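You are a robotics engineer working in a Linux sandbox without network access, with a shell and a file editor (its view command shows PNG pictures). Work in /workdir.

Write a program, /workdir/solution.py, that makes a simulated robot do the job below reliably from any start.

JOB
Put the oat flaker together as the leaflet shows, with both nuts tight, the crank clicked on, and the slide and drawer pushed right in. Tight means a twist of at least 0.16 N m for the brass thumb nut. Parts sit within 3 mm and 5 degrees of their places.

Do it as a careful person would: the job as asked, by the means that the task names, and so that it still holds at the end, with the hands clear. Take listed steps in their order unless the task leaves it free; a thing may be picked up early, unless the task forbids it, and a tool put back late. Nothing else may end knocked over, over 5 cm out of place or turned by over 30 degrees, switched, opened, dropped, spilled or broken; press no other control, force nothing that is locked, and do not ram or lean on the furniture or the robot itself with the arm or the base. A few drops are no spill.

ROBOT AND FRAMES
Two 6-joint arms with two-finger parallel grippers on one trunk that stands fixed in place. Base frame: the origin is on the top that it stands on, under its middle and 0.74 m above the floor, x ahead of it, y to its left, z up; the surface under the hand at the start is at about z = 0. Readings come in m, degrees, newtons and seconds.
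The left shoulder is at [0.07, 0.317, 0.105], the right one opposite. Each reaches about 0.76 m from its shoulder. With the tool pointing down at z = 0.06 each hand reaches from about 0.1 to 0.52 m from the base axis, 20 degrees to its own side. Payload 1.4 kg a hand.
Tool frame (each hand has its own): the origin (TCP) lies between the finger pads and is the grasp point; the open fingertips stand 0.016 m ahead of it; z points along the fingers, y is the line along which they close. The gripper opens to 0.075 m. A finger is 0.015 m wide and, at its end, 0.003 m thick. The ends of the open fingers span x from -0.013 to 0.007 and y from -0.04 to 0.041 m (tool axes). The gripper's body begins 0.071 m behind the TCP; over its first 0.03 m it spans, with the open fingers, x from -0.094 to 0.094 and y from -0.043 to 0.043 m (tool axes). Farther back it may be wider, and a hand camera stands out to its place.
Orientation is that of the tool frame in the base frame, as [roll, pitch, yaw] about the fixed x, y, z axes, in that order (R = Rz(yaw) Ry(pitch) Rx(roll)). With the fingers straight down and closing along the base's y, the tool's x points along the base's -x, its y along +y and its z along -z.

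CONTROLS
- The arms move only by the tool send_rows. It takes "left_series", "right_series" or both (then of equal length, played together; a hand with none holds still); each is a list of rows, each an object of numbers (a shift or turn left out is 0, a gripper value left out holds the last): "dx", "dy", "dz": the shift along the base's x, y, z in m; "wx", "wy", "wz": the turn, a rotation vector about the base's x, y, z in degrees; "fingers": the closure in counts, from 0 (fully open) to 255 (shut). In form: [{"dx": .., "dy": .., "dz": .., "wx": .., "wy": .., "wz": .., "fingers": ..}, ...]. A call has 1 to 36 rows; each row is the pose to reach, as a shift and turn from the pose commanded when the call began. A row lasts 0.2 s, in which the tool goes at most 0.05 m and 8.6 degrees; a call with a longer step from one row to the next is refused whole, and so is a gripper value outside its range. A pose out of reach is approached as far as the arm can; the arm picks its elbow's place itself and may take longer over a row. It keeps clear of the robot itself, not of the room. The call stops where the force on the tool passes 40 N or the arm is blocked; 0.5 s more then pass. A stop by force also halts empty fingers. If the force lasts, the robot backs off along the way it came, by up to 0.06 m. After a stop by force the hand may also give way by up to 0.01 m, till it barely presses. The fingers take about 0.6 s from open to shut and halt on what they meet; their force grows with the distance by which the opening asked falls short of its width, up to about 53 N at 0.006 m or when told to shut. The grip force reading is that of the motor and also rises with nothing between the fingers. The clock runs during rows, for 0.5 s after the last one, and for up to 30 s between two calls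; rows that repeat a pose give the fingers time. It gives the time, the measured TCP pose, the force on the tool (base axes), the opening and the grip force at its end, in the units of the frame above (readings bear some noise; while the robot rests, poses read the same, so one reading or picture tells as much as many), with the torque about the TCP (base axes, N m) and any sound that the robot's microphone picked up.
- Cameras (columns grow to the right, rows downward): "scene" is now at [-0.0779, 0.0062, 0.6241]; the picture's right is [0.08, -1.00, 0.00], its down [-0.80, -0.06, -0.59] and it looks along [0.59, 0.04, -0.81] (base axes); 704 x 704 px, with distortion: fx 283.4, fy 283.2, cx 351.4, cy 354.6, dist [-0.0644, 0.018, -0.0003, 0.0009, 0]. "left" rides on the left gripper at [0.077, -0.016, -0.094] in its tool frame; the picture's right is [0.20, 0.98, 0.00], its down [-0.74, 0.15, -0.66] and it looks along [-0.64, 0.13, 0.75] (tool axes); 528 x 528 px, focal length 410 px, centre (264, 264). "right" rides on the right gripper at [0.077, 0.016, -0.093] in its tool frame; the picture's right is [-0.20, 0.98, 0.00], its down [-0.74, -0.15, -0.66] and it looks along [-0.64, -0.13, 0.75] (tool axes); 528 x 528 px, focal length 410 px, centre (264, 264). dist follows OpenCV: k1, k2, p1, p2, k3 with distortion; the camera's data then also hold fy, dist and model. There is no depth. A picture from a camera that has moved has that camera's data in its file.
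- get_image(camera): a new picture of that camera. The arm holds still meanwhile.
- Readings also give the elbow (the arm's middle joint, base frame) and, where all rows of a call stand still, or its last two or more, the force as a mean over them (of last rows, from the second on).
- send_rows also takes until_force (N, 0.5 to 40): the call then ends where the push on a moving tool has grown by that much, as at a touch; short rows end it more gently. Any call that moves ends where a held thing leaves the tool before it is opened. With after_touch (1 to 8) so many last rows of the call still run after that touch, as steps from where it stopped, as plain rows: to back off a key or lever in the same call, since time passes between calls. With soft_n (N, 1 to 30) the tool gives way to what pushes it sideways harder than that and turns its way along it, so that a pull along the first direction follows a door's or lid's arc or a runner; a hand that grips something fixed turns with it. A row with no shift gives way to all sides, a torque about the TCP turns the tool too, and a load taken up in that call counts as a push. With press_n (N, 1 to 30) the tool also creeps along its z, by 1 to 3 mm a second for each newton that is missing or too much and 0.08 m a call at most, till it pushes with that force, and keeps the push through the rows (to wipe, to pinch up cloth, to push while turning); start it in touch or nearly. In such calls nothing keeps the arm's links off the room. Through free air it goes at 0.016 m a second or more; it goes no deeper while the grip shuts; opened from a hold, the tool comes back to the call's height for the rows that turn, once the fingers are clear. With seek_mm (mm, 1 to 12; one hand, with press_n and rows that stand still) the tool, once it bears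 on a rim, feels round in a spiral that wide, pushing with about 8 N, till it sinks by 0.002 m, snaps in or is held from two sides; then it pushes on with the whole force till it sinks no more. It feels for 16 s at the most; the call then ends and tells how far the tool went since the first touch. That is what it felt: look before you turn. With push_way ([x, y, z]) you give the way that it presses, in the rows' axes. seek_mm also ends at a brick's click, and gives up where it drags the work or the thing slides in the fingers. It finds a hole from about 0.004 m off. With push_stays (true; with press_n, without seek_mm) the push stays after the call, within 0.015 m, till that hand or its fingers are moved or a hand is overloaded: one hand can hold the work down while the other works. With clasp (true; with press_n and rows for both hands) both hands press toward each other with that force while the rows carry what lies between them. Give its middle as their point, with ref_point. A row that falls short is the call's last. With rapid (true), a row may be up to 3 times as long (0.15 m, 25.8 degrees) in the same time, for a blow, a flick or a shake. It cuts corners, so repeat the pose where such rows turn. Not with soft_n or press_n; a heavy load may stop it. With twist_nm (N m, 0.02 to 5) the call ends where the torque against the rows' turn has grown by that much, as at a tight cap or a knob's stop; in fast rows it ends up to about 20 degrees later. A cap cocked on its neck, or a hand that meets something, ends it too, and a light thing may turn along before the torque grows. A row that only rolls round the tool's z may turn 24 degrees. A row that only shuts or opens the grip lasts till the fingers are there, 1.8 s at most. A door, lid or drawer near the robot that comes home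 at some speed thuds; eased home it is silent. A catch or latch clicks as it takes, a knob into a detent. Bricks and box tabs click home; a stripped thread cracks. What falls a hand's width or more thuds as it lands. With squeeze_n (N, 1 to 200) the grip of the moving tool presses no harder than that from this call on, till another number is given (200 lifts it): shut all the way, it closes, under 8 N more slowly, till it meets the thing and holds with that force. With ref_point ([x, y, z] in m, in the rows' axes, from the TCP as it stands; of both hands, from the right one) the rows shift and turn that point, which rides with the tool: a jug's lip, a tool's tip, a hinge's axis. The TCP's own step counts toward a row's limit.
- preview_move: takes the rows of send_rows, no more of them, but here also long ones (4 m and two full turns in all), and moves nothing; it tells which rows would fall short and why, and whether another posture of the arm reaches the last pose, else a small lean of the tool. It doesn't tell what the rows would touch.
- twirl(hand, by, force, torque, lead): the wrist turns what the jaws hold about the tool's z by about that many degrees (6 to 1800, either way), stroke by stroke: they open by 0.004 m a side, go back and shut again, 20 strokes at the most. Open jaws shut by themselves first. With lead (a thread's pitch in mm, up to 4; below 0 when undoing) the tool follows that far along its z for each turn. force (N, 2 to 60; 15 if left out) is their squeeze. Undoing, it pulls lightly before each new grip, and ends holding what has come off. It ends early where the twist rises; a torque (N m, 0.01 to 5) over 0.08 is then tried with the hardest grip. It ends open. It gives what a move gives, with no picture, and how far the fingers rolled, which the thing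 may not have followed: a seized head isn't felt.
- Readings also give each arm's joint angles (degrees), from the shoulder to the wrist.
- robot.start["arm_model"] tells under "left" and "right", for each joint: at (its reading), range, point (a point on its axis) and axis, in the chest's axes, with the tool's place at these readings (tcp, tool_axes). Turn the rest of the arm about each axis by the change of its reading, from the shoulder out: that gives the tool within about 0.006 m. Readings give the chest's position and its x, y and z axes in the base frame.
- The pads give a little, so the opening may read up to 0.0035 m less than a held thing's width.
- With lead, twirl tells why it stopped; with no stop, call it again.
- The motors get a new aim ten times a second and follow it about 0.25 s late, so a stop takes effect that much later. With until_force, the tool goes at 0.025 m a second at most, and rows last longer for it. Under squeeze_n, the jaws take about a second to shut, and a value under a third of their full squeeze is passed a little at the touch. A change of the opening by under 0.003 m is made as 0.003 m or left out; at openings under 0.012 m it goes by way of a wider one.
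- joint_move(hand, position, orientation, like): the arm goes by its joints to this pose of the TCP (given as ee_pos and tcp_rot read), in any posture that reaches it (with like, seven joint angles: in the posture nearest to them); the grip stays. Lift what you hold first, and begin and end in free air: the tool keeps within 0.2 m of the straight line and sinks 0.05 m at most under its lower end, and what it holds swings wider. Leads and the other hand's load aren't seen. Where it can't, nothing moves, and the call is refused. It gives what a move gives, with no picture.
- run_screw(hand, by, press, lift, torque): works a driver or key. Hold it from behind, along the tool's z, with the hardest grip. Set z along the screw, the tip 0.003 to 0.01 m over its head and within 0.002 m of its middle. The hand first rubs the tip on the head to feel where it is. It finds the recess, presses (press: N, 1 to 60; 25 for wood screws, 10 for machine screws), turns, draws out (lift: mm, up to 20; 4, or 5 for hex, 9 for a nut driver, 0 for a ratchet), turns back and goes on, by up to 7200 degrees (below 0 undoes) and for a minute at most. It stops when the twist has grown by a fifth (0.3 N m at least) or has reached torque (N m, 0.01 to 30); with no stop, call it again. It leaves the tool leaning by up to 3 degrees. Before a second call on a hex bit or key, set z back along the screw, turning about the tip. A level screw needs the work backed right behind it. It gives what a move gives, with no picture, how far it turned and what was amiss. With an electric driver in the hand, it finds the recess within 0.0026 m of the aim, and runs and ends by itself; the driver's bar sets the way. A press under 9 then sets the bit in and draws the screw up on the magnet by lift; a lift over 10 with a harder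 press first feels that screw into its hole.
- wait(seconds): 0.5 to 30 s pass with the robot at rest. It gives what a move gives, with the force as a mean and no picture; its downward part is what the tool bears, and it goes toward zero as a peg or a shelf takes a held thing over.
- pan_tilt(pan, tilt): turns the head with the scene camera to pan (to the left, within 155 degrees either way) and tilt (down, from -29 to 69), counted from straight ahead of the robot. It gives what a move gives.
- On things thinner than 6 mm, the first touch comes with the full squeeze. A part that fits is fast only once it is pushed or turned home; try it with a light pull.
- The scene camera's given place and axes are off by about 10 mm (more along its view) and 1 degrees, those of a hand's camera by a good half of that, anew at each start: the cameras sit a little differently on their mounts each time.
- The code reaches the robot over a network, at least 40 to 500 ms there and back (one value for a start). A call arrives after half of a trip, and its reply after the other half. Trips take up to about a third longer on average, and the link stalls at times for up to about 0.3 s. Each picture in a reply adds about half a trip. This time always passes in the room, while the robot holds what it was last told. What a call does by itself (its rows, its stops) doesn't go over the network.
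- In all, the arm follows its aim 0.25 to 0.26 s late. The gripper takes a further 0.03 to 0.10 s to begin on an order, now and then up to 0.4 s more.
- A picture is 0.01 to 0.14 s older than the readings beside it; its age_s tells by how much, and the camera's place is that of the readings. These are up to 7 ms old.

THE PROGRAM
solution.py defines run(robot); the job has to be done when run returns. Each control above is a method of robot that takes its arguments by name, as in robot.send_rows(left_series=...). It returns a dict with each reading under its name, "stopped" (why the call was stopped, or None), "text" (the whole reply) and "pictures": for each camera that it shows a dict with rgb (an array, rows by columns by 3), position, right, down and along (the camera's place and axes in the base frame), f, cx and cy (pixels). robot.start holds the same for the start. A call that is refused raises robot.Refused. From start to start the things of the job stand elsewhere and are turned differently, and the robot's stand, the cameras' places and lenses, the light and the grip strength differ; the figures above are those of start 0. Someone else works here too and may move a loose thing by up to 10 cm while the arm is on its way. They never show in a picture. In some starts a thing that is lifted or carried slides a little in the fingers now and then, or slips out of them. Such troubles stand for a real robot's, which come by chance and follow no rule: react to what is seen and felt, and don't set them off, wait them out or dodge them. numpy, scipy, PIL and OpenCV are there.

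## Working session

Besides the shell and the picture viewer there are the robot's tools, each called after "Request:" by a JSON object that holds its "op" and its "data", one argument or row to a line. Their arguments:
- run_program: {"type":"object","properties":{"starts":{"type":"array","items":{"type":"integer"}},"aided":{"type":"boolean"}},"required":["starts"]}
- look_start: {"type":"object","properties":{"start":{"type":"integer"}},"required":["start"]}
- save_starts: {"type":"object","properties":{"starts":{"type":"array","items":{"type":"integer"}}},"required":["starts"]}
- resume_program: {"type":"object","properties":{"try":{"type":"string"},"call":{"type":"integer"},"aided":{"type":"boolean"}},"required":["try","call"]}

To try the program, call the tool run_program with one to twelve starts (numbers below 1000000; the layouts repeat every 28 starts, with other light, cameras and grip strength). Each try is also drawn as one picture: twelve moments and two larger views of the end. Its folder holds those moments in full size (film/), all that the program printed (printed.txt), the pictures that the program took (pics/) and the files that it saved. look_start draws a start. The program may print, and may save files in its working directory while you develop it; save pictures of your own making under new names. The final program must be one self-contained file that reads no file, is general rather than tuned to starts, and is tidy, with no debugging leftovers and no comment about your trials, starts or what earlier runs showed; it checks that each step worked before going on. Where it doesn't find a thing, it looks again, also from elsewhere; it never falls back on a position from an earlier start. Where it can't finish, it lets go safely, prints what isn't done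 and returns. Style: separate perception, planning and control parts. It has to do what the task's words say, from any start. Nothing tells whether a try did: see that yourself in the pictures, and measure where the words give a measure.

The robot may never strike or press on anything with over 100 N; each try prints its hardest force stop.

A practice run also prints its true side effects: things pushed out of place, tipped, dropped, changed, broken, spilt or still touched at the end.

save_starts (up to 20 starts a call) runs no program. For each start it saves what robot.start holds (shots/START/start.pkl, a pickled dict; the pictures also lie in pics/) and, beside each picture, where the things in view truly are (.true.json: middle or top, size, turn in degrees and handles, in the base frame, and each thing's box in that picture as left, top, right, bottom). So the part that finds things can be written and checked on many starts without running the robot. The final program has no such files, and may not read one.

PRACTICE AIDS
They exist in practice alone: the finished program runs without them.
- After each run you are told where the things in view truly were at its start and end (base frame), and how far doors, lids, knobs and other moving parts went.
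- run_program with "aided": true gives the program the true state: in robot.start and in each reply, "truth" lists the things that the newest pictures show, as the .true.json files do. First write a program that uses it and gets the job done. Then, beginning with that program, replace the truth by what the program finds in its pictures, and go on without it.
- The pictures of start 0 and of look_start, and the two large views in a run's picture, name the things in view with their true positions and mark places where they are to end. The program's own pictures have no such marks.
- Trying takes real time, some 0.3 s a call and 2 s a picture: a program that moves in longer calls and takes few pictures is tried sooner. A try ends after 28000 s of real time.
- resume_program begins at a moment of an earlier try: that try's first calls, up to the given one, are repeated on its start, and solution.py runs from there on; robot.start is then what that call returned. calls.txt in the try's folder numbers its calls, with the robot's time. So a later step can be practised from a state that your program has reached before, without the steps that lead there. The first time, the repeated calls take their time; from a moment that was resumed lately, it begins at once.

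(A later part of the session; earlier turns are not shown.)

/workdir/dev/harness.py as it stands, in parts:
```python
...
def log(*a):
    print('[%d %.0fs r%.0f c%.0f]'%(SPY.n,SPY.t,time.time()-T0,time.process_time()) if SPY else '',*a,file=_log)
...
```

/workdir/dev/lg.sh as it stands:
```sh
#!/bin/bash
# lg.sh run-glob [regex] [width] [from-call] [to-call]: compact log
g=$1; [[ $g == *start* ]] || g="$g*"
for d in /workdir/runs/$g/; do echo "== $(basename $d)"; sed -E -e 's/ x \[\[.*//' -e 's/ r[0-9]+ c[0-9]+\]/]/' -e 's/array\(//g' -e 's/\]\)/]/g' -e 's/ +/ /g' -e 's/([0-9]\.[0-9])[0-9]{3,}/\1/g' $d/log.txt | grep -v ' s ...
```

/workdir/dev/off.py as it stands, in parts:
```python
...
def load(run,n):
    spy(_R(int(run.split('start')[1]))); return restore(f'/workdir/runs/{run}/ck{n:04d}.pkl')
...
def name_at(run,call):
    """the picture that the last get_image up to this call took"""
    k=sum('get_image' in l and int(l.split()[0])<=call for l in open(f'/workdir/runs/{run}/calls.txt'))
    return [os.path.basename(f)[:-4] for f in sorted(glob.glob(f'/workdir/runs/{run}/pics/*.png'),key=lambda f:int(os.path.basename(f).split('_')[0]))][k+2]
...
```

Request:
{"op": "run_program", "data": {
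  "starts": [137,151,152,153,154,155,156,157,158,159,160,161],
  "aided": false
}}

```text
start 137: the program ran to its end; ended at 1854 s after 1117 calls; force stops 0; side effects: none; picture: runs/072_start137/film.png
truly, at the start (base frame, m): bronze bush middle [0.248, -0.048, 0.011], turned -43.0 degrees; bronze bush middle [0.115, 0.147, 0.011], turned 42.0 degrees; bronze bush middle [0.14, 0.034, 0.011], turned 1.0 degrees; long roller middle [0.423, 0.258, 0.024], turned -153.0 degrees; short roller middle [0.476, 0.292, 0.024], turned 27.0 degrees; clear guard middle [0.344, 0.461, 0.035], turned -121.0 degrees; bearing clamp middle [0.262, 0.221, 0.012], turned -49.0 degrees; clear guard middle [0.385, 0.436, 0.035], turned -121.0 degrees; bearing clamp middle [0.186, 0.489, 0.012], turned -28.0 degrees; oat hopper middle [0.621, -0.088, 0.056], turned 6.0 degrees; feed slide middle [0.295, -0.215, 0.009], turned 73.0 degrees; hopper lid middle [0.587, -0.289, 0.02], turned -69.0 degrees; flake drawer middle [0.39, -0.369, 0.029], turned 77.0 degrees; brass thumb nut middle [0.216, -0.119, 0.008], turned 106.0 degrees; brass thumb nut middle [0.138, -0.163, 0.008], turned 23.0 degrees; flaker crank middle [0.332, -0.12, 0.01], turned -5.0 degrees
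truly, at the end (base frame, m): bronze bush middle [0.334, -0.001, 0.119], turned -91.0 degrees; long roller middle [0.334, 0.045, 0.118], turned -1.0 degrees; short roller middle [0.365, 0.051, 0.118], turned 0.0 degrees; clear guard middle [0.312, 0.05, 0.108], turned 90.0 degrees; bearing clamp middle [0.35, 0.101, 0.136], turned -90.0 degrees; bearing clamp middle [0.35, -0.001, 0.136], turned -90.0 degrees; oat hopper middle [0.351, 0.05, 0.188], turned -90.0 degrees; feed slide middle [0.34, 0.051, 0.167], turned -90.0 degrees; hopper lid middle [0.35, 0.05, 0.257], turned 0.0 degrees; flake drawer middle [0.33, 0.05, 0.047], turned -90.0 degrees; brass thumb nut middle [0.35, 0.101, 0.156], turned 180.0 degrees; brass thumb nut middle [0.35, -0.001, 0.156], turned 69.0 degrees; flaker crank middle [0.333, -0.065, 0.081], turned 2.0 degrees; follower middle [0.275, -0.925, 0.02], turned -90.0 degrees; slotted block middle [0.363, 0.448, 0.009], turned -121.0 degrees
The flaker is put together.

start 151: the program ran to its end; ended at 1526 s after 923 calls; force stops 0; side effects: none; picture: runs/072_start151/film.png
truly, at the start (base frame, m): bronze bush middle [0.309, 0.017, 0.011], turned -19.0 degrees; bronze bush middle [0.221, 0.162, 0.011], turned -131.0 degrees; bronze bush middle [0.311, 0.292, 0.011], turned 97.0 degrees; bronze bush middle [0.189, -0.083, 0.011], turned 166.0 degrees; long roller middle [0.445, 0.142, 0.024], turned 177.0 degrees; short roller middle [0.508, 0.144, 0.024], turned -3.0 degrees; clear guard middle [0.328, 0.192, 0.035], turned -107.0 degrees; bearing clamp middle [0.487, 0.301, 0.012], turned 40.0 degrees; clear guard middle [0.374, 0.179, 0.035], turned -107.0 degrees; bearing clamp middle [0.085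, 0.141, 0.012], turned 100.0 degrees; oat hopper middle [0.612, -0.171, 0.056], turned 150.0 degrees; feed slide middle [0.403, -0.39, 0.009], turned -144.0 degrees; hopper lid middle [0.59, -0.439, 0.02], turned -69.0 degrees; flake drawer middle [0.193, -0.479, 0.029], turned 145.0 degrees; brass thumb nut middle [0.205, -0.232, 0.008], turned -34.0 degrees; brass thumb nut middle [0.235, -0.179, 0.008], turned -16.0 degrees
truly, at the end (base frame, m): bronze bush middle [0.365, -0.049, 0.119], turned -90.0 degrees; bronze bush middle [0.334, -0.049, 0.119], turned 90.0 degrees; long roller middle [0.335, -0.105, 0.118], turned 0.0 degrees; short roller middle [0.365, -0.099, 0.118], turned 0.0 degrees; clear guard middle [0.312, -0.1, 0.108], turned -90.0 degrees; bearing clamp middle [0.35, -0.15, 0.136], turned -91.0 degrees; bearing clamp middle [0.349, -0.049, 0.136], turned -90.0 degrees; oat hopper middle [0.351, -0.099, 0.188], turned -90.0 degrees; feed slide middle [0.339, -0.098, 0.167], turned -90.0 degrees; hopper lid middle [0.351, -0.099, 0.257], turned 0.0 degrees; flake drawer middle [0.33, -0.1, 0.047], turned -90.0 degrees; brass thumb nut middle [0.35, -0.049, 0.156], turned 18.0 degrees; flaker crank middle [0.335, -0.215, 0.081], turned 2.0 degrees
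The flaker is put together.

start 152: the program ran to its end; ended at 1483 s after 925 calls; force stops 0; side effects: none; picture: runs/072_start152/film.png
truly, at the start (base frame, m): bronze bush middle [0.101, 0.066, 0.011], turned -95.0 degrees; bronze bush middle [0.474, -0.126, 0.011], turned -31.0 degrees; bronze bush middle [0.233, 0.14, 0.011], turned 89.0 degrees; bronze bush middle [0.234, 0.067, 0.011], turned 81.0 degrees; long roller middle [0.403, 0.058, 0.024], turned -145.0 degrees; short roller middle [0.451, 0.098, 0.024], turned 35.0 degrees; clear guard middle [0.365, 0.296, 0.035], turned -79.0 degrees; bearing clamp middle [0.19, 0.229, 0.012], turned -107.0 degrees; clear guard middle [0.412, 0.306, 0.035], turned -79.0 degrees; bearing clamp middle [0.489, 0.359, 0.012], turned -132.0 degrees; oat hopper middle [0.592, -0.155, 0.056], turned -119.0 degrees; feed slide middle [0.338, -0.345, 0.009], turned 100.0 degrees; hopper lid middle [0.582, -0.341, 0.02], turned -35.0 degrees; flake drawer middle [0.382, -0.509, 0.029], turned -126.0 degrees; brass thumb nut middle [0.149, -0.184, 0.008], turned 10.0 degrees; flaker crank middle [0.294, -0.246, 0.01], turned -9.0 degrees
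truly, at the end (base frame, m): bronze bush middle [0.365, -0.049, 0.119], turned -90.0 degrees; bronze bush middle [0.335, -0.049, 0.119], turned 90.0 degrees; long roller middle [0.335, -0.105, 0.118], turned 0.0 degrees; short roller middle [0.365, -0.1, 0.119], turned 0.0 degrees; bearing clamp middle [0.35, -0.048, 0.136], turned -89.0 degrees; clear guard middle [0.312, -0.1, 0.108], turned -90.0 degrees; bearing clamp middle [0.35, -0.151, 0.136], turned -90.0 degrees; oat hopper middle [0.35, -0.099, 0.188], turned -91.0 degrees; feed slide middle [0.339, -0.099, 0.167], turned -91.0 degrees; hopper lid middle [0.351, -0.099, 0.257], turned -1.0 degrees; flake drawer middle [0.33, -0.1, 0.047], turned -90.0 degrees; brass thumb nut middle [0.35, -0.049, 0.156], turned 55.0 degrees; flaker crank middle [0.335, -0.215, 0.081], turned 1.0 degrees
The flaker is put together.

start 153: the program ran to its end; ended at 1703 s after 986 calls; force stops 0; side effects: none; picture: runs/072_start153/film.png
truly, at the start (base frame, m): bronze bush middle [0.219, 0.042, 0.011], turned 91.0 degrees; bronze bush middle [0.295, 0.146, 0.011], turned -124.0 degrees; bronze bush middle [0.273, 0.378, 0.011], turned 135.0 degrees; bronze bush middle [0.443, -0.021, 0.011], turned -45.0 degrees; long roller middle [0.432, 0.161, 0.024], turned -180.0 degrees; short roller middle [0.494, 0.167, 0.024], turned 0.0 degrees; clear guard middle [0.19, 0.23, 0.035], turned -121.0 degrees; bearing clamp middle [0.337, 0.287, 0.012], turned 112.0 degrees; clear guard middle [0.231, 0.205, 0.035], turned -121.0 degrees; bearing clamp middle [0.4, 0.358, 0.012], turned 110.0 degrees; oat hopper middle [0.495, -0.298, 0.056], turned -173.0 degrees; feed slide middle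 [0.197, -0.317, 0.009], turned -57.0 degrees; hopper lid middle [0.437, -0.522, 0.02], turned -17.0 degrees; flake drawer middle [0.139, -0.477, 0.029], turned 83.0 degrees; brass thumb nut middle [0.214, -0.157, 0.008], turned -56.0 degrees; brass thumb nut middle [0.156, -0.238, 0.008], turned -135.0 degrees
truly, at the end (base frame, m): bronze bush middle [0.334, -0.049, 0.119], turned -90.0 degrees; bronze bush middle [0.366, -0.049, 0.119], turned 90.0 degrees; long roller middle [0.335, -0.105, 0.118], turned 0.0 degrees; short roller middle [0.365, -0.099, 0.118], turned 0.0 degrees; clear guard middle [0.312, -0.1, 0.108], turned -90.0 degrees; bearing clamp middle [0.35, -0.048, 0.136], turned 90.0 degrees; bearing clamp middle [0.35, -0.15, 0.136], turned -90.0 degrees; oat hopper middle [0.35, -0.099, 0.188], turned -90.0 degrees; feed slide middle [0.339, -0.098, 0.167], turned -90.0 degrees; hopper lid middle [0.349, -0.099, 0.257], turned 90.0 degrees; flake drawer middle [0.33, -0.101, 0.047], turned -90.0 degrees; brass thumb nut middle [0.35, -0.049, 0.156], turned -24.0 degrees; flaker crank middle [0.335, -0.215, 0.081], turned 179.0 degrees
The flaker is put together.

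start 154: the program ran to its end; ended at 1676 s after 919 calls; force stops 0; side effects: none; picture: runs/072_start154/film.png
truly, at the start (base frame, m): bronze bush middle [0.221, 0.018, 0.011], turned 155.0 degrees; bronze bush middle [0.202, 0.104, 0.011], turned -105.0 degrees; bronze bush middle [0.518, 0.112, 0.011], turned -46.0 degrees; bronze bush middle [0.54, 0.027, 0.011], turned 53.0 degrees; long roller middle [0.399, 0.228, 0.024], turned -151.0 degrees; short roller middle [0.45, 0.264, 0.024], turned 29.0 degrees; clear guard middle [0.228, 0.275, 0.035], turned -73.0 degrees; bearing clamp middle [0.458, 0.476, 0.012], turned -67.0 degrees; clear guard middle [0.274, 0.289, 0.035], turned -73.0 degrees; bearing clamp middle [0.357, 0.47, 0.012], turned -175.0 degrees; oat hopper middle [0.609, -0.094, 0.056], turned -157.0 degrees; feed slide middle [0.304, -0.319, 0.009], turned -170.0 degrees; hopper lid middle [0.482, -0.366, 0.02], turned -90.0 degrees; flake drawer middle [0.168, -0.423, 0.029], turned 47.0 degrees; brass thumb nut middle [0.191, -0.055, 0.008], turned 87.0 degrees; brass thumb nut middle [0.111, -0.17, 0.008], turned 59.0 degrees
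truly, at the end (base frame, m): long roller middle [0.335, -0.005, 0.118], turned 0.0 degrees; short roller middle [0.365, 0.0, 0.118], turned 0.0 degrees; clear guard middle [0.312, 0.0, 0.108], turned -90.0 degrees; bearing clamp middle [0.349, -0.051, 0.136], turned -90.0 degrees; bearing clamp middle [0.35, 0.051, 0.136], turned 89.0 degrees; oat hopper middle [0.35, -0.001, 0.188], turned -90.0 degrees; feed slide middle [0.339, -0.001, 0.167], turned -90.0 degrees; hopper lid middle [0.35, -0.001, 0.257], turned 0.0 degrees; flake drawer middle [0.33, -0.001, 0.047], turned -90.0 degrees; brass thumb nut middle [0.35, 0.051, 0.156], turned 129.0 degrees; brass thumb nut middle [0.35, -0.051, 0.156], turned 102.0 degrees; flaker crank middle [0.335, -0.115, 0.081], turned 0.0 degrees; follower middle [0.275, -0.975, 0.02], turned -90.0 degrees
The flaker is put together.

start 155: the program ran to its end; ended at 1935 s after 1308 calls; force stops 0; side effects: none; picture: runs/072_start155/film.png
truly, at the start (base frame, m): bronze bush middle [0.202, 0.216, 0.011], turned 31.0 degrees; bronze bush middle [0.555, -0.074, 0.011], turned -51.0 degrees; bronze bush middle [0.427, -0.094, 0.011], turned 68.0 degrees; long roller middle [0.448, 0.132, 0.024], turned 178.0 degrees; short roller middle [0.511, 0.136, 0.024], turned -2.0 degrees; clear guard middle [0.287, 0.317, 0.035], turned -105.0 degrees; bearing clamp middle [0.496, 0.46, 0.012], turned -173.0 degrees; clear guard middle [0.334, 0.305, 0.035], turned -105.0 degrees; oat hopper middle [0.522, -0.21, 0.056], turned -176.0 degrees; feed slide middle [0.355, -0.268, 0.009], turned -58.0 degrees; hopper lid middle [0.477, -0.427, 0.02], turned -89.0 degrees; flake drawer middle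 [0.322, -0.419, 0.029], turned 29.0 degrees; brass thumb nut middle [0.149, -0.106, 0.008], turned 104.0 degrees; brass thumb nut middle [0.128, -0.191, 0.008], turned -50.0 degrees; flaker crank middle [0.332, -0.149, 0.01], turned -14.0 degrees; slotted block middle [0.311, 0.311, 0.009], turned -105.0 degrees
truly, at the end (base frame, m): bronze bush middle [0.365, 0.051, 0.119], turned -90.0 degrees; long roller middle [0.335, -0.005, 0.118], turned 0.0 degrees; short roller middle [0.365, 0.001, 0.119], turned 0.0 degrees; clear guard middle [0.312, 0.0, 0.108], turned 90.0 degrees; bearing clamp middle [0.351, -0.051, 0.136], turned 90.0 degrees; bearing clamp middle [0.349, 0.051, 0.136], turned 90.0 degrees; oat hopper middle [0.35, 0.0, 0.188], turned -90.0 degrees; feed slide middle [0.339, -0.001, 0.167], turned -90.0 degrees; hopper lid middle [0.35, -0.001, 0.257], turned 0.0 degrees; flake drawer middle [0.33, 0.0, 0.047], turned -90.0 degrees; brass thumb nut middle [0.35, 0.051, 0.156], turned 160.0 degrees; brass thumb nut middle [0.35, -0.051, 0.156], turned -7.0 degrees; flaker crank middle [0.334, -0.115, 0.081], turned 5.0 degrees; follower middle [0.275, -0.975, 0.02], turned -90.0 degrees
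The flaker is put together.

start 156: the program ran to its end; ended at 1782 s after 926 calls; force stops 0; side effects: none; picture: runs/072_start156/film.png
truly, at the start (base frame, m): bronze bush middle [0.162, 0.149, 0.011], turned 32.0 degrees; bronze bush middle [0.254, 0.206, 0.011], turned -108.0 degrees; bronze bush middle [0.468, 0.038, 0.011], turned 79.0 degrees; bronze bush middle [0.457, 0.405, 0.011], turned -159.0 degrees; long roller middle [0.434, 0.17, 0.024], turned -169.0 degrees; short roller middle [0.494, 0.188, 0.024], turned 11.0 degrees; clear guard middle [0.354, 0.324, 0.035], turned -90.0 degrees; bearing clamp middle [0.259, 0.35, 0.012], turned 135.0 degrees; clear guard middle [0.402, 0.324, 0.035], turned -90.0 degrees; oat hopper middle [0.461, -0.175, 0.056], turned -173.0 degrees; feed slide middle [0.321, -0.31, 0.009], turned 51.0 degrees; hopper lid middle [0.563, -0.343, 0.02], turned -79.0 degrees; flake drawer middle [0.283, -0.439, 0.029], turned -98.0 degrees; brass thumb nut middle [0.191, -0.179, 0.008], turned 128.0 degrees; brass thumb nut middle [0.164, -0.232, 0.008], turned -99.0 degrees; flaker crank middle [0.307, -0.202, 0.01], turned 3.0 degrees
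truly, at the end (base frame, m): long roller middle [0.334, -0.006, 0.118], turned 0.0 degrees; short roller middle [0.365, 0.0, 0.118], turned 0.0 degrees; bearing clamp middle [0.35, 0.051, 0.136], turned 90.0 degrees; clear guard middle [0.312, 0.0, 0.108], turned 90.0 degrees; bearing clamp middle [0.349, -0.051, 0.136], turned -91.0 degrees; oat hopper middle [0.349, 0.001, 0.188], turned -90.0 degrees; feed slide middle [0.337, 0.001, 0.167], turned -90.0 degrees; hopper lid middle [0.349, 0.0, 0.257], turned 0.0 degrees; flake drawer middle [0.33, 0.0, 0.047], turned -90.0 degrees; brass thumb nut middle [0.35, 0.051, 0.156], turned -179.0 degrees; brass thumb nut middle [0.35, -0.051, 0.156], turned -53.0 degrees; flaker crank middle [0.335, -0.116, 0.081], turned 2.0 degrees; follower middle [0.275, -0.975, 0.02], turned -90.0 degrees
The flaker is put together.

start 157: the program ran to its end; ended at 1566 s after 873 calls; force stops 0; side effects: none; picture: runs/072_start157/film.png
truly, at the start (base frame, m): bronze bush middle [0.148, 0.212, 0.011], turned 77.0 degrees; bronze bush middle [0.202, 0.07, 0.011], turned 133.0 degrees; bronze bush middle [0.1, 0.018, 0.011], turned 116.0 degrees; bronze bush middle [0.279, 0.289, 0.011], turned -68.0 degrees; long roller middle [0.428, 0.155, 0.024], turned -147.0 degrees; short roller middle [0.477, 0.194, 0.024], turned 33.0 degrees; clear guard middle [0.377, 0.34, 0.035], turned -91.0 degrees; bearing clamp middle [0.25, 0.37, 0.012], turned -103.0 degrees; clear guard middle [0.425, 0.339, 0.035], turned -91.0 degrees; bearing clamp middle [0.251, 0.522, 0.012], turned -96.0 degrees; oat hopper middle [0.508, -0.292, 0.056], turned 100.0 degrees; feed slide middle [0.214, -0.31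, 0.009], turned 70.0 degrees; hopper lid middle [0.422, -0.459, 0.02], turned 109.0 degrees; flake drawer middle [0.217, -0.455, 0.029], turned 128.0 degrees; brass thumb nut middle [0.174, -0.173, 0.008], turned 46.0 degrees; brass thumb nut middle [0.269, -0.174, 0.008], turned -64.0 degrees
truly, at the end (base frame, m): bronze bush middle [0.365, 0.051, 0.119], turned -90.0 degrees; long roller middle [0.334, -0.005, 0.118], turned 0.0 degrees; short roller middle [0.365, 0.0, 0.118], turned 0.0 degrees; bearing clamp middle [0.349, 0.051, 0.136], turned -90.0 degrees; clear guard middle [0.312, 0.0, 0.108], turned -90.0 degrees; bearing clamp middle [0.35, -0.051, 0.136], turned -90.0 degrees; oat hopper middle [0.35, 0.001, 0.188], turned -90.0 degrees; feed slide middle [0.339, 0.001, 0.167], turned -90.0 degrees; hopper lid middle [0.349, 0.001, 0.257], turned 180.0 degrees; flake drawer middle [0.33, 0.001, 0.047], turned -90.0 degrees; brass thumb nut middle [0.35, -0.051, 0.156], turned 93.0 degrees; brass thumb nut middle [0.35, 0.051, 0.156], turned -28.0 degrees; flaker crank middle [0.336, -0.115, 0.081], turned 2.0 degrees
The flaker is put together.

start 158: the program ran to its end; ended at 1739 s after 971 calls; force stops 0; side effects: none; picture: runs/072_start158/film.png
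truly, at the start (base frame, m): bronze bush middle [0.093, 0.137, 0.011], turned 165.0 degrees; bronze bush middle [0.341, 0.38, 0.011], turned 108.0 degrees; bronze bush middle [0.319, 0.295, 0.011], turned -48.0 degrees; bronze bush middle [0.354, 0.079, 0.011], turned -24.0 degrees; long roller middle [0.449, 0.14, 0.024], turned 174.0 degrees; short roller middle [0.511, 0.139, 0.024], turned -6.0 degrees; clear guard middle [0.234, 0.155, 0.035], turned -100.0 degrees; bearing clamp middle [0.48, 0.311, 0.012], turned 81.0 degrees; clear guard middle [0.281, 0.147, 0.035], turned -100.0 degrees; bearing clamp middle [0.405, 0.351, 0.012], turned 26.0 degrees; oat hopper middle [0.571, -0.194, 0.056], turned -120.0 degrees; feed slide middle [0.27, -0.373, 0.009], turned 31.0 degrees; hopper lid middle [0.532, -0.426, 0.02], turned -116.0 degrees; flake drawer middle [0.357, -0.577, 0.029], turned 154.0 degrees; brass thumb nut middle [0.233, -0.094, 0.008], turned -36.0 degrees; brass thumb nut middle [0.184, -0.172, 0.008], turned 74.0 degrees
truly, at the end (base frame, m): bronze bush middle [0.335, -0.049, 0.119], turned -90.0 degrees; bronze bush middle [0.365, -0.049, 0.119], turned -90.0 degrees; long roller middle [0.334, -0.105, 0.118], turned 0.0 degrees; short roller middle [0.365, -0.1, 0.118], turned 0.0 degrees; clear guard middle [0.312, -0.1, 0.108], turned -90.0 degrees; bearing clamp middle [0.349, -0.049, 0.136], turned 90.0 degrees; bearing clamp middle [0.35, -0.151, 0.136], turned 90.0 degrees; oat hopper middle [0.35, -0.099, 0.188], turned -90.0 degrees; feed slide middle [0.339, -0.099, 0.167], turned -90.0 degrees; hopper lid middle [0.35, -0.1, 0.257], turned 0.0 degrees; flake drawer middle [0.33, -0.101, 0.047], turned -90.0 degrees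; brass thumb nut middle [0.35, -0.049, 0.156], turned -18.0 degrees; flaker crank middle [0.335, -0.215, 0.082], turned 0.0 degrees
The flaker is put together.

start 159: the program ran to its end; ended at 1649 s after 884 calls; force stops 0; side effects: none; picture: runs/072_start159/film.png
truly, at the start (base frame, m): bronze bush middle [0.294, 0.176, 0.011], turned -137.0 degrees; bronze bush middle [0.187, 0.132, 0.011], turned 37.0 degrees; bronze bush middle [0.252, 0.263, 0.011], turned -39.0 degrees; long roller middle [0.403, 0.271, 0.024], turned -180.0 degrees; short roller middle [0.465, 0.277, 0.024], turned 0.0 degrees; clear guard middle [0.263, 0.361, 0.035], turned -88.0 degrees; bearing clamp middle [0.498, 0.147, 0.012], turned 16.0 degrees; clear guard middle [0.311, 0.362, 0.035], turned -88.0 degrees; bearing clamp middle [0.392, 0.493, 0.012], turned -114.0 degrees; oat hopper middle [0.561, -0.115, 0.056], turned -142.0 degrees; feed slide middle [0.248, -0.282, 0.009], turned 160.0 degrees; hopper lid middle [0.554, -0.285, 0.02], turned -95.0 degrees; flake drawer middle [0.252, -0.497, 0.029], turned 86.0 degrees; brass thumb nut middle [0.229, -0.172, 0.008], turned -159.0 degrees; brass thumb nut middle [0.108, -0.19, 0.008], turned 137.0 degrees; flaker crank middle [0.396, -0.148, 0.01], turned 19.0 degrees
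truly, at the end (base frame, m): bronze bush middle [0.365, 0.051, 0.119], turned -90.0 degrees; long roller middle [0.335, -0.005, 0.118], turned 0.0 degrees; short roller middle [0.365, 0.001, 0.118], turned 0.0 degrees; clear guard middle [0.312, 0.0, 0.108], turned 90.0 degrees; bearing clamp middle [0.349, 0.051, 0.136], turned 90.0 degrees; bearing clamp middle [0.35, -0.051, 0.136], turned -90.0 degrees; oat hopper middle [0.349, 0.001, 0.188], turned -90.0 degrees; feed slide middle [0.338, 0.001, 0.167], turned -90.0 degrees; hopper lid middle [0.349, 0.001, 0.257], turned 0.0 degrees; flake drawer middle [0.33, 0.0, 0.047], turned -90.0 degrees; brass thumb nut middle [0.35, 0.051, 0.156], turned -125.0 degrees; brass thumb nut middle [0.35, -0.051, 0.156], turned -103.0 degrees; flaker crank middle [0.335, -0.115, 0.081], turned 1.0 degrees; slotted block middle [0.283, 0.361, 0.009], turned -89.0 degrees; follower middle [0.275, -0.975, 0.02], turned -90.0 degrees
The flaker is put together.

start 160: the program ran to its end; ended at 1725 s after 867 calls; force stops 0; side effects: none; picture: runs/072_start160/film.png
truly, at the start (base frame, m): bronze bush middle [0.223, -0.116, 0.011], turned 156.0 degrees; bronze bush middle [0.119, 0.099, 0.011], turned -62.0 degrees; bronze bush middle [0.173, 0.0, 0.011], turned -38.0 degrees; bronze bush middle [0.49, -0.007, 0.011], turned 157.0 degrees; long roller middle [0.444, 0.191, 0.024], turned -169.0 degrees; short roller middle [0.504, 0.21, 0.024], turned 12.0 degrees; clear guard middle [0.236, 0.238, 0.035], turned -82.0 degrees; bearing clamp middle [0.318, 0.154, 0.012], turned 37.0 degrees; clear guard middle [0.283, 0.245, 0.035], turned -82.0 degrees; bearing clamp middle [0.376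, 0.427, 0.012], turned 40.0 degrees; oat hopper middle [0.494, -0.135, 0.056], turned -156.0 degrees; feed slide middle [0.246, -0.352, 0.009], turned -37.0 degrees; hopper lid middle [0.478, -0.465, 0.02], turned 2.0 degrees; flake drawer middle [0.331, -0.506, 0.029], turned 171.0 degrees; brass thumb nut middle [0.215, -0.175, 0.008], turned -75.0 degrees; brass thumb nut middle [0.132, -0.142, 0.008], turned 37.0 degrees
truly, at the end (base frame, m): long roller middle [0.335, -0.056, 0.118], turned 0.0 degrees; short roller middle [0.365, -0.049, 0.118], turned 0.0 degrees; clear guard middle [0.312, -0.05, 0.108], turned -90.0 degrees; bearing clamp middle [0.35, 0.001, 0.136], turned 90.0 degrees; bearing clamp middle [0.35, -0.101, 0.136], turned 90.0 degrees; oat hopper middle [0.35, -0.049, 0.188], turned -90.0 degrees; feed slide middle [0.338, -0.049, 0.167], turned -90.0 degrees; hopper lid middle [0.35, -0.049, 0.257], turned 90.0 degrees; flake drawer middle [0.33, -0.049, 0.047], turned -90.0 degrees; brass thumb nut middle [0.35, 0.001, 0.156], turned -15.0 degrees; flaker crank middle [0.335, -0.165, 0.081], turned 1.0 degrees
The flaker is put together.

start 161: the program ran to its end; ended at 2092 s after 1127 calls; force stops 0; side effects: none; picture: runs/072_start161/film.png
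truly, at the start (base frame, m): bronze bush middle [0.487, -0.014, 0.011], turned -85.0 degrees; bronze bush middle [0.24, 0.11, 0.011], turned 73.0 degrees; bronze bush middle [0.417, 0.467, 0.011], turned 54.0 degrees; long roller middle [0.432, 0.24, 0.024], turned 163.0 degrees; short roller middle [0.494, 0.228, 0.024], turned -17.0 degrees; clear guard middle [0.246, 0.376, 0.035], turned -60.0 degrees; bearing clamp middle [0.251, 0.516, 0.012], turned 118.0 degrees; clear guard middle [0.287, 0.4, 0.035], turned -60.0 degrees; bearing clamp middle [0.267, 0.193, 0.012], turned -168.0 degrees; oat hopper middle [0.545, -0.133, 0.056], turned -166.0 degrees; feed slide middle [0.329, -0.277, 0.009], turned 106.0 degrees; hopper lid middle [0.592, -0.349, 0.02], turned -12.0 degrees; flake drawer middle [0.23, -0.41, 0.029], turned -67.0 degrees; brass thumb nut middle [0.163, -0.032, 0.008], turned -28.0 degrees; brass thumb nut middle [0.191, -0.159, 0.008], turned -112.0 degrees; flaker crank middle [0.281, -0.168, 0.01], turned -25.0 degrees
truly, at the end (base frame, m): long roller middle [0.334, -0.006, 0.119], turned 0.0 degrees; short roller middle [0.365, 0.0, 0.119], turned 0.0 degrees; bearing clamp middle [0.349, -0.051, 0.136], turned 90.0 degrees; clear guard middle [0.312, 0.0, 0.108], turned -90.0 degrees; bearing clamp middle [0.349, 0.051, 0.136], turned -90.0 degrees; oat hopper middle [0.35, 0.001, 0.188], turned -90.0 degrees; feed slide middle [0.339, 0.002, 0.167], turned -90.0 degrees; hopper lid middle [0.35, 0.001, 0.257], turned 90.0 degrees; flake drawer middle [0.33, 0.001, 0.047], turned -90.0 degrees; brass thumb nut middle [0.35, 0.051, 0.156], turned 15.0 degrees; brass thumb nut middle [0.35, -0.051, 0.156], turned -64.0 degrees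; flaker crank middle [0.335, -0.115, 0.081], turned 1.0 degrees; slotted block middle [0.264, 0.387, 0.009], turned -60.0 degrees; follower middle [0.275, -0.975, 0.02], turned -90.0 degrees
The flaker is put together.
```

```bash
cd /workdir && N=14 dev/lg.sh 072 'TROUBLE|BUG|no path|shove|retrace|leant|stopped in|SQUAR' 140
```

```text
== 072_start137
[131 223s] call send_rows {} stopped: stopped in row 3 (right hand): the held thing left the tool; the commanded pose is now the measured on
[131 223s] TROUBLE back right bush an arm was stopped: stopped in row 3 (right hand): the held thing left the tool; the commanded pose is no
[152 258s] call send_rows {} stopped: stopped in row 5 (left hand): the held thing left the tool; the commanded pose is now the measured one
[152 258s] TROUBLE back right bush an arm was stopped: stopped in row 5 (left hand): the held thing left the tool; the commanded pose is now
[727 1286s] TROUBLE crank the crank is not where it lay
[748 1323s] call send_rows {} stopped: stopped in row 9 (right hand): the held thing left the tool; the commanded pose is now the measured o
[748 1323s] TROUBLE crank an arm was stopped: stopped in row 9 (right hand): the held thing left the tool; the commanded pose is now the mea
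[821 1420s] call send_rows {} stopped: stopped in row 10 (right hand): the held thing left the tool; the commanded pose is now the measured 
[821 1420s] TROUBLE crank an arm was stopped: stopped in row 10 (right hand): the held thing left the tool; the commanded pose is now the me
== 072_start151
[179 286s] call send_rows {} stopped: stopped in row 3 (left hand): the held thing left the tool; the commanded pose is now the measured one
[179 286s] TROUBLE front right bush an arm was stopped: stopped in row 3 (left hand): the held thing left the tool; the commanded pose is no
[197 319s] TROUBLE front right bush the bush is not where it lay
[753 1275s] TROUBLE hopper the hopper sticks
== 072_start152
[627 1036s] TROUBLE crank an arm was stopped: right hand out of reach, approached as far as the arm can
[726 1198s] TROUBLE hopper the hopper sits badly
== 072_start153
[238 355s] call send_rows {} stopped: stopped in row 3 (left hand): the held thing left the tool; the commanded pose is now the measured one
[238 355s] TROUBLE short roller an arm was stopped: stopped in row 3 (left hand): the held thing left the tool; the commanded pose is now th
[539 848s] call send_rows {} stopped: stopped in row 13 (right hand): the held thing left the tool; the commanded pose is now the measured o
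[539 848s] TROUBLE left nut an arm was stopped: stopped in row 13 (right hand): the held thing left the tool; the commanded pose is now the 
[809 1395s] TROUBLE slide the slide is no longer where it lay
[820 1423s] TROUBLE slide the slide is not where it lay
== 072_start154
[681 1248s] TROUBLE hopper the hand cannot get at the hopper
== 072_start155
[174 285s] TROUBLE front left bush the bush is no longer where it lay
[178 291s] TROUBLE front left bush the bush is not where it lay
[272 314s] TROUBLE front left bush no hand can take the bush
[355 411s] TROUBLE front left bush no hand can take the bush
[439 473s] TROUBLE front left bush no hand can take the bush
[495 545s] shove bush [119.35 245.93 10.54] [-42.43 -42.43 0. ] right [-0.45 0.78 -0.42]
[499 550s] TROUBLE front left bush an arm was stopped: right hand out of reach, approached as far as the arm can
[519 604s] shove bush [105.89 228.38 10.55] [-15.31 -36.96 0. ] left [-0.5 0.29 -0.82]
[533 619s] TROUBLE front left bush an arm was stopped: left hand out of reach, approached as far as the arm can
[546 640s] TROUBLE front left bush an arm was stopped: right hand out of reach, approached as far as the arm can
[622 770s] TROUBLE front right bush the bush is no longer where it lay
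[632 797s] TROUBLE front right bush the bush is no longer where it lay
[644 825s] TROUBLE front right bush the bush is no longer where it lay
== 072_start156
[138 246s] TROUBLE back right bush the bush is no longer where it lay
[149 274s] TROUBLE back right bush the bush is not where it lay
== 072_start157
== 072_start158
[123 201s] call send_rows {} stopped: stopped in row 4 (left hand): the held thing left the tool; the commanded pose is now the measured one
[123 201s] TROUBLE back right bush an arm was stopped: stopped in row 4 (left hand): the held thing left the tool; the commanded pose is now
[929 1679s] call send_rows {} stopped: stopped in row 3 (right hand): the held thing left the tool; the commanded pose is now the measured o
[929 1679s] TROUBLE lid an arm was stopped: stopped in row 3 (right hand): the held thing left the tool; the commanded pose is now the measu
== 072_start159
[701 1307s] ODD send_rows {'the left forearm leant on something, up to 5 N': ''}
[702 1308s] TROUBLE slide the hand cannot get at the slide
== 072_start160
== 072_start161
[187 340s] shove bush [425.76 -51.31 10.55] [ -0. -90. 0.] left [-0.15 -0.55 -0.82]
[237 424s] call send_rows {} stopped: stopped in row 8 (right hand): the held thing left the tool; the commanded pose is now the measured on
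[237 424s] TROUBLE front right bush an arm was stopped: stopped in row 8 (right hand): the held thing left the tool; the commanded pose is n
[290 538s] shove bush [514.86 175.44 10.85] [-22.96 -55.43 0. ] left [ 0. -0.57 -0.82]
[302 560s] shove bush [490.16 150.28 10.84] [-83.15 -34.44 0. ] left [ 0.22 0.13 -0.97]
[314 592s] shove bush [443.15 153.4 10.84] [ 28.28 -28.28 0. ] left [-0.08 -0.04 -1. ]
[325 610s] shove bush [461.29 137.94 10.84] [-55.43 -22.96 0. ] left [ 0.02 -0.08 -1. ]
[526 899s] call send_rows {} stopped: stopped in row 3 (left hand): the held thing left the tool; the commanded pose is now the measured one
[526 899s] TROUBLE right clamp an arm was stopped: stopped in row 3 (left hand): the held thing left the tool; the commanded pose is now the
[842 1562s] TROUBLE hopper the hopper is not where it lay
[983 1798s] call send_rows {} stopped: stopped in row 24 (right hand): the held thing left the tool; the commanded pose is now the measured 
[983 1798s] TROUBLE drawer an arm was stopped: stopped in row 24 (right hand): the held thing left the tool; the commanded pose is now the m
```

```bash
cd /workdir && for f in runs/072_start*/log.txt; do awk '/CHECKPOINT hopper/{a=1} /CHECKPOINT drawer/{a=0} a&&/pushed/{p=1; if ($0 !~ /None/) printf "STOP "} /CHECKPOINT slide/{p=0; printf "| "} a&&p&&/error (drawer|slide)/{sub(/.*error [a-z]* \[ */,""); printf "%s ", $1}' $f | sed "s|^|${f:14:3} |"; echo; done; grep -h "pushed" runs/072_start*/log.txt | grep -v None | cut -c1-260 | head -8;  grep -h "until_force" runs/072_start*/log.txt | cut -c1-520 | head -3
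```

```text
137 0.17 | 1.06 
151 -0.09 | 0.33 
152 -0.62 | 0.04 
153 0. | 0.47 
154 0.33 | -11.96 -12.73 -15.9 -16.7 0.72 
155 -0.01 | 0.1 
156 -0.8 | 0.83 
157 0.44 | -15.62 -16.82 0.21 
158 -0.62 | 0.11 
159 -0.82 0.02 | 0.22 
160 -0.22 | -20.08 -20.62 -14.66 -14.54 0.4 
161 -0.07 | -25.17 -24.53 -15.86 -15.34 0.35 
```

```bash
cd /workdir && cat > /tmp/st2.py <<'EOF'
exec(open('/workdir/dev/off.py').read())
for f in sorted(glob.glob('/workdir/runs/%s_start*/log.txt'%sys.argv[1])):
    run=f.split('/')[3]; L=open(f).read()
    if 'CHECKPOINT slide' in L: L=L.split('CHECKPOINT slide')[1]
    seg=L.split('CHECKPOINT')[0].split('\n')
    P=[(int(l[1:].split()[0]),l) for l in seg if ' pushed ' in l]
    groups=[]
    for n,l in P:
        if groups and n-groups[-1][-1][0]<=1: groups[-1].append((n,l))
        else: groups.append([(n,l)])
    for gi,g in enumerate(groups):
        name=name_at(run,g[0][0]); d=json.load(open(f'/workdir/runs/{run}/pics/{name}.json'))
        side='left' if 'left' in name else 'right'
        st=pickle.load(open(f'/workdir/shots/{int(run.split("start")[1])%28}/start.pkl','rb'))
        R0=Rotation.from_euler('xyz',st[side+'_tcp_rot'],degrees=True).as_matrix()
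        C0=np.array([st['pictures'][side][k] for k in ('right','down','along')]).T; C=np.array([d[k] for k in ('right','down','along')]).T
        R=C@C0.T@R0; tz=R[:,2]
        F=[np.array(re.findall(r'\[([^\]\[]*)\]',l)[-1].split(),float) for n,l in g]
        D=[np.array(re.findall(r'\[([^\]\[]*)\]',l)[-2].split(),float) for n,l in g]
        print(run[9:],gi,g[0][0],side[0],'lat %3.0f down %.0f'%(np.degrees(np.arcsin(tz[1])),np.degrees(np.arcsin(-tz[2]))),'tx',R[:,0].round(1),'d1',D[0][:3].round(),'F1',F[0].round(),'dend',D[-1][:3].round(),'Fend',F[-1].round())
EOF
python3 /tmp/st2.py 072; grep -n -i "drawer" src/c_parts.py src/h_seats.py | cut -c1-200
```

```text
137 0 1069 l lat -13 down 35 tx [-0.3  0.6 -0.7] d1 [-7.  1. -3.] F1 [-2.  0. -0.] dend [-5.  1. -4.] Fend [-10.   1.  -1.]
151 0 879 r lat   0 down 36 tx [-0.5 -0.6 -0.7] d1 [-8. -1. -3.] F1 [-3.  0.  0.] dend [-6. -2. -6.] Fend [-10.  -2.   0.]
152 0 878 r lat  -4 down 37 tx [-0.5 -0.5 -0.7] d1 [-8.  1. -3.] F1 [-3.  0.  1.] dend [-7.  1. -5.] Fend [-11.   0.  -1.]
153 0 942 r lat  16 down 34 tx [-0.5 -0.2 -0.8] d1 [-9. -3. -6.] F1 [-2. -1. -0.] dend [-6. -5. -8.] Fend [-11.  -1.  -1.]
154 0 826 l lat -10 down 46 tx [-0.5  0.6 -0.6] d1 [-4. -1.  2.] F1 [-1.  2.  0.] dend [17. -3. 12.] Fend [-2. -1.  1.]
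154 1 850 l lat -14 down 26 tx [-0.5 -0.4 -0.8] d1 [-5.  3. -1.] F1 [-1.  0.  2.] dend [18. 14.  8.] Fend [-5.  2. -0.]
154 2 873 l lat -13 down 26 tx [-0.5 -0.4 -0.8] d1 [-4.  3.  0.] F1 [-2.  1.  1.] dend [-1. -1.  4.] Fend [-14.   2.   1.]
155 0 1255 r lat   2 down 45 tx [-0.6  0.5 -0.6] d1 [-6.  0. -0.] F1 [-2. -1.  0.] dend [-5.  0. -1.] Fend [-9. -1. -0.]
156 0 868 r lat   1 down 45 tx [-0.6  0.5 -0.6] d1 [-8.  1. -1.] F1 [-2. -2.  0.] dend [-6. -0. -3.] Fend [-11.  -1.  -0.]
157 0 804 l lat   8 down 45 tx [-0.5  0.7 -0.4] d1 [-5. -4.  2.] F1 [-1.  2.  0.] dend [14. -4.  9.] Fend [-3.  0.  1.]
157 1 825 r lat  11 down 25 tx [-0.5  0.5 -0.8] d1 [-6.  1.  4.] F1 [-6. -2.  2.] dend [-4.  1.  5.] Fend [-22.  -3.   6.]
158 0 909 r lat   2 down 39 tx [-0.6  0.  -0.8] d1 [-7. -1. -4.] F1 [-1.  1.  0.] dend [-6. -3. -6.] Fend [-10.   0.   0.]
159 0 837 l lat  -1 down 47 tx [-0.6 -0.5 -0.6] d1 [-7. -2.  1.] F1 [-2.  1.  1.] dend [-5. -2. -1.] Fend [-9. -0.  1.]
160 0 777 r lat  14 down 35 tx [-0.4 -0.6 -0.7] d1 [-7.  1. -2.] F1 [-3. -1.  1.] dend [13.  3. 12.] Fend [ 0. -1. -1.]
160 1 800 r lat   1 down 26 tx [-0.4  0.6 -0.7] d1 [-6. -1.  1.] F1 [-4.  1.  1.] dend [ 15. -10.  14.] Fend [-4.  1. -0.]
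160 2 823 r lat   1 down 26 tx [-0.4  0.6 -0.7] d1 [-4. -0.  1.] F1 [-2.  2. -1.] dend [-2. -1.  4.] Fend [-15.   0.   2.]
161 0 1033 l lat  -1 down 46 tx [-0.6 -0.5 -0.6] d1 [-7. -3.  2.] F1 [-2.  1. -0.] dend [14. -3. 12.] Fend [-3.  1. -1.]
161 1 1057 l lat -15 down 26 tx [-0.4 -0.8 -0.4] d1 [-4.  3. -1.] F1 [-3.  2.  2.] dend [17. 13.  9.] Fend [-7. -0.  0.]
161 2 1080 l lat -15 down 25 tx [-0.4 -0.8 -0.4] d1 [-8.  1. -3.] F1 [-3.  0.  2.] dend [-5.  3. -7.] Fend [-14.  -0.  -0.]
src/c_parts.py:78:def drawer_shape():
src/c_parts.py:101:HOPPER, SLIDE, DRAWER, LID, REST = hopper_shape(), slide_shape(), drawer_shape(), lid_shape(), rest_shape()
src/h_seats.py:94:    """The drawer's seat.  Left too far out, a drawer tips over the base's edge, against the guard or onto the table."""
src/h_seats.py:195:def drawer_seats(frame):
```

```bash
cd /workdir && N=22 dev/lg.sh 072_start159 '.' 230 690 712; N=70 dev/lg.sh 072_start155 'TROUBLE|moves|shove|search|look|no path|closed|CHECK|call' 200 150 660; grep -n "LINK_SPHERES\|LINK_RADII" -r src | cut -c1-220
```

```text
== 072_start159
[692 1285s] fit locate slide slide 0.84/390
[692 1285s] moves slide [ 251.47 -279.95 8.6 ] [('left', 6, [ 0.64, 0.01, -0.77], [269.63, 0.23])]
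[700 1305s] fit before grasp slide 0.78/246
[701 1307s] ODD send_rows {'the left forearm leant on something, up to 5 N': ''}
[702 1308s] TROUBLE slide the hand cannot get at the slide
[708 1323s] fit locate slide slide 0.78/381
[708 1323s] moves slide [ 250.11 -281.1 8.6 ] [('right', 15, [ 0., 0., -1.], [128. , -51.04]), ('left', 6, [ 0.64, 0.01, -0.77], [269.63, 0.23])]
[712 1330s] fit before grasp slide 0.79/227
== 072_start155
[162 262s] CHECKPOINT back right bush
[167 271s] moves bush [191.9 217.9 10.55] [('right', 62, [ 0.5 , -0. , -0.87], [325.42, 51.55])]
[174 285s] TROUBLE front left bush the bush is no longer where it lay
[178 291s] TROUBLE front left bush the bush is not where it lay
[188 314s] moves bush [117.78 242.19 10.55] [('left', 186, [-0.46, -0.19, -0.87], [180., 120.]), ('left', 77, [ 0.17, -0. , -0.99], [325.42, 51.55])]
[272 314s] TROUBLE front left bush no hand can take the bush
[355 411s] TROUBLE front left bush no hand can take the bush
[439 473s] TROUBLE front left bush no hand can take the bush
[495 545s] shove bush [119.35 245.93 10.54] [-42.43 -42.43 0. ] right [-0.45 0.78 -0.42]
[498 549s] call send_rows {} stopped: None | right hand out of reach, approached as far as the arm can: row 8 (row 8: the arm would meet the robot's body; short by 0.003 m and 0.0 degrees)
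[499 550s] call send_rows {} stopped: None | right hand out of reach, approached as far as the arm can: row 1 (row 1: the arm would meet the robot's body; short by 0.023 m and 1.0 degrees)
[499 550s] TROUBLE front left bush an arm was stopped: right hand out of reach, approached as far as the arm can
[505 557s] moves bush [105.89 228.38 10.55] [('left', 184, [ 0. , 0.34, -0.94], [180., 120.]), ('left', 68, [ 0.17, -0. , -0.99], [325.42, 51.55])]
[519 604s] shove bush [105.89 228.38 10.55] [-15.31 -36.96 0. ] left [-0.5 0.29 -0.82]
[523 608s] call send_rows {} stopped: None | left hand out of reach, approached as far as the arm can: row 2 (row 2: the arm would meet the robot's body; short by 0.013 m and 0.0 degrees)
[528 613s] moves bush [100. 201.8 10.55] [('left', 180, [ 0., 0., -1.], [380., 440.]), ('left', 68, [ 0.17, -0. , -0.99], [325.42, 51.55])]
[531 613s] moves bush [100. 201.8 10.55] [('left', 184, [ 0. , 0.34, -0.94], [180., 120.]), ('left', 68, [ 0.17, -0. , -0.99], [325.42, 51.55])]
[533 619s] call send_rows {} stopped: None | left hand out of reach, approached as far as the arm can: row 7 (row 7: the arm would meet the robot's body; short by 0.004 m and 4.0 degrees)
[533 619s] TROUBLE front left bush an arm was stopped: left hand out of reach, approached as far as the arm can
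[537 622s] moves bush [100.59 201.89 10.55] [('right', 182, [-0.07, -0.16, -0.98], [160., 20.]), ('left', 77, [ 0.17, -0. , -0.99], [325.42, 51.55])]
[545 639s] closed 20.8 19.0 [ 0.23 -0.81 -4.68 -0.23 0.16 -0.13] [ 1.3 4.2 -0.6]
[546 640s] call send_rows {} stopped: None | right hand out of reach, approached as far as the arm can: row 1 (row 1: the arm would meet the robot's body; short by 0.006 m and 1.0 degrees)
[546 640s] TROUBLE front left bush an arm was stopped: right hand out of reach, approached as far as the arm can
[556 659s] moves bush [ 180.74 -500.48 10.56] [('right', 64, [ 0.34, -0. , -0.94], [325.42, 51.55])]
[562 667s] closed 30.4 30.8 [-0.31 -1.11 -0.45 0.12 -0.13 -0.01] [-1.4 -0.3 3.3]
[600 717s] CHECKPOINT front left bush
[616 758s] moves bush [435.35 4.13 10.55] [('right', 68, [ 0.17, -0. , -0.99], [325.12, -51.04])]
[622 770s] TROUBLE front right bush the bush is no longer where it lay
[627 784s] moves bush [433.7 2.98 10.54] [('right', 68, [ 0.17, -0. , -0.99], [325.12, -51.04])]
[632 797s] TROUBLE front right bush the bush is no longer where it lay
[639 812s] moves bush [433.56 2.64 10.54] [('right', 68, [ 0.17, -0. , -0.99], [325.12, -51.04])]
[644 825s] TROUBLE front right bush the bush is no longer where it lay
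[649 839s] moves bush [433.3 1.23 10.53] [('right', 180, [ 0., 0., -1.], [160., 20.]), ('right', 68, [ 0.17, -0. , -0.99], [325.12, -51.04])]
[657 857s] closed 20.8 19.0 [ 0.22 -0.18 -0.57 0.1 0.08 -0.13] [-3.3 -2.6 0.7]
src/h_planning.py:5:LINK_SPHERES = np.array([  # link; how far along it and out from it; radius
src/h_planning.py:9:LINK_RADII = LINK_SPHERES[:, 3] * MM
src/h_planning.py:18:    k = LINK_SPHERES[:, 0]
src/h_planning.py:19:    return links[:, k] + MM * (LINK_SPHERES[:, 1:2] * along[:, k] + LINK_SPHERES[:, 2:3] * out[:, k])
src/h_planning.py:45:            feet, np.c_[link_points(links)[0], LINK_RADII], np.c_[placed_points(T, spheres)[0], spheres[:, 3]]])
src/h_planning.py:87:        points, radii = np.concatenate([hand, arm[:, :1:-1]], 1), np.r_[spheres[:, 3], LINK_RADII[:1:-1]]
src/h_planning.py:90:            own = np.linalg.norm(hand - arm[:, k, None], axis=2) - spheres[:, 3] - LINK_RADII[k]
```

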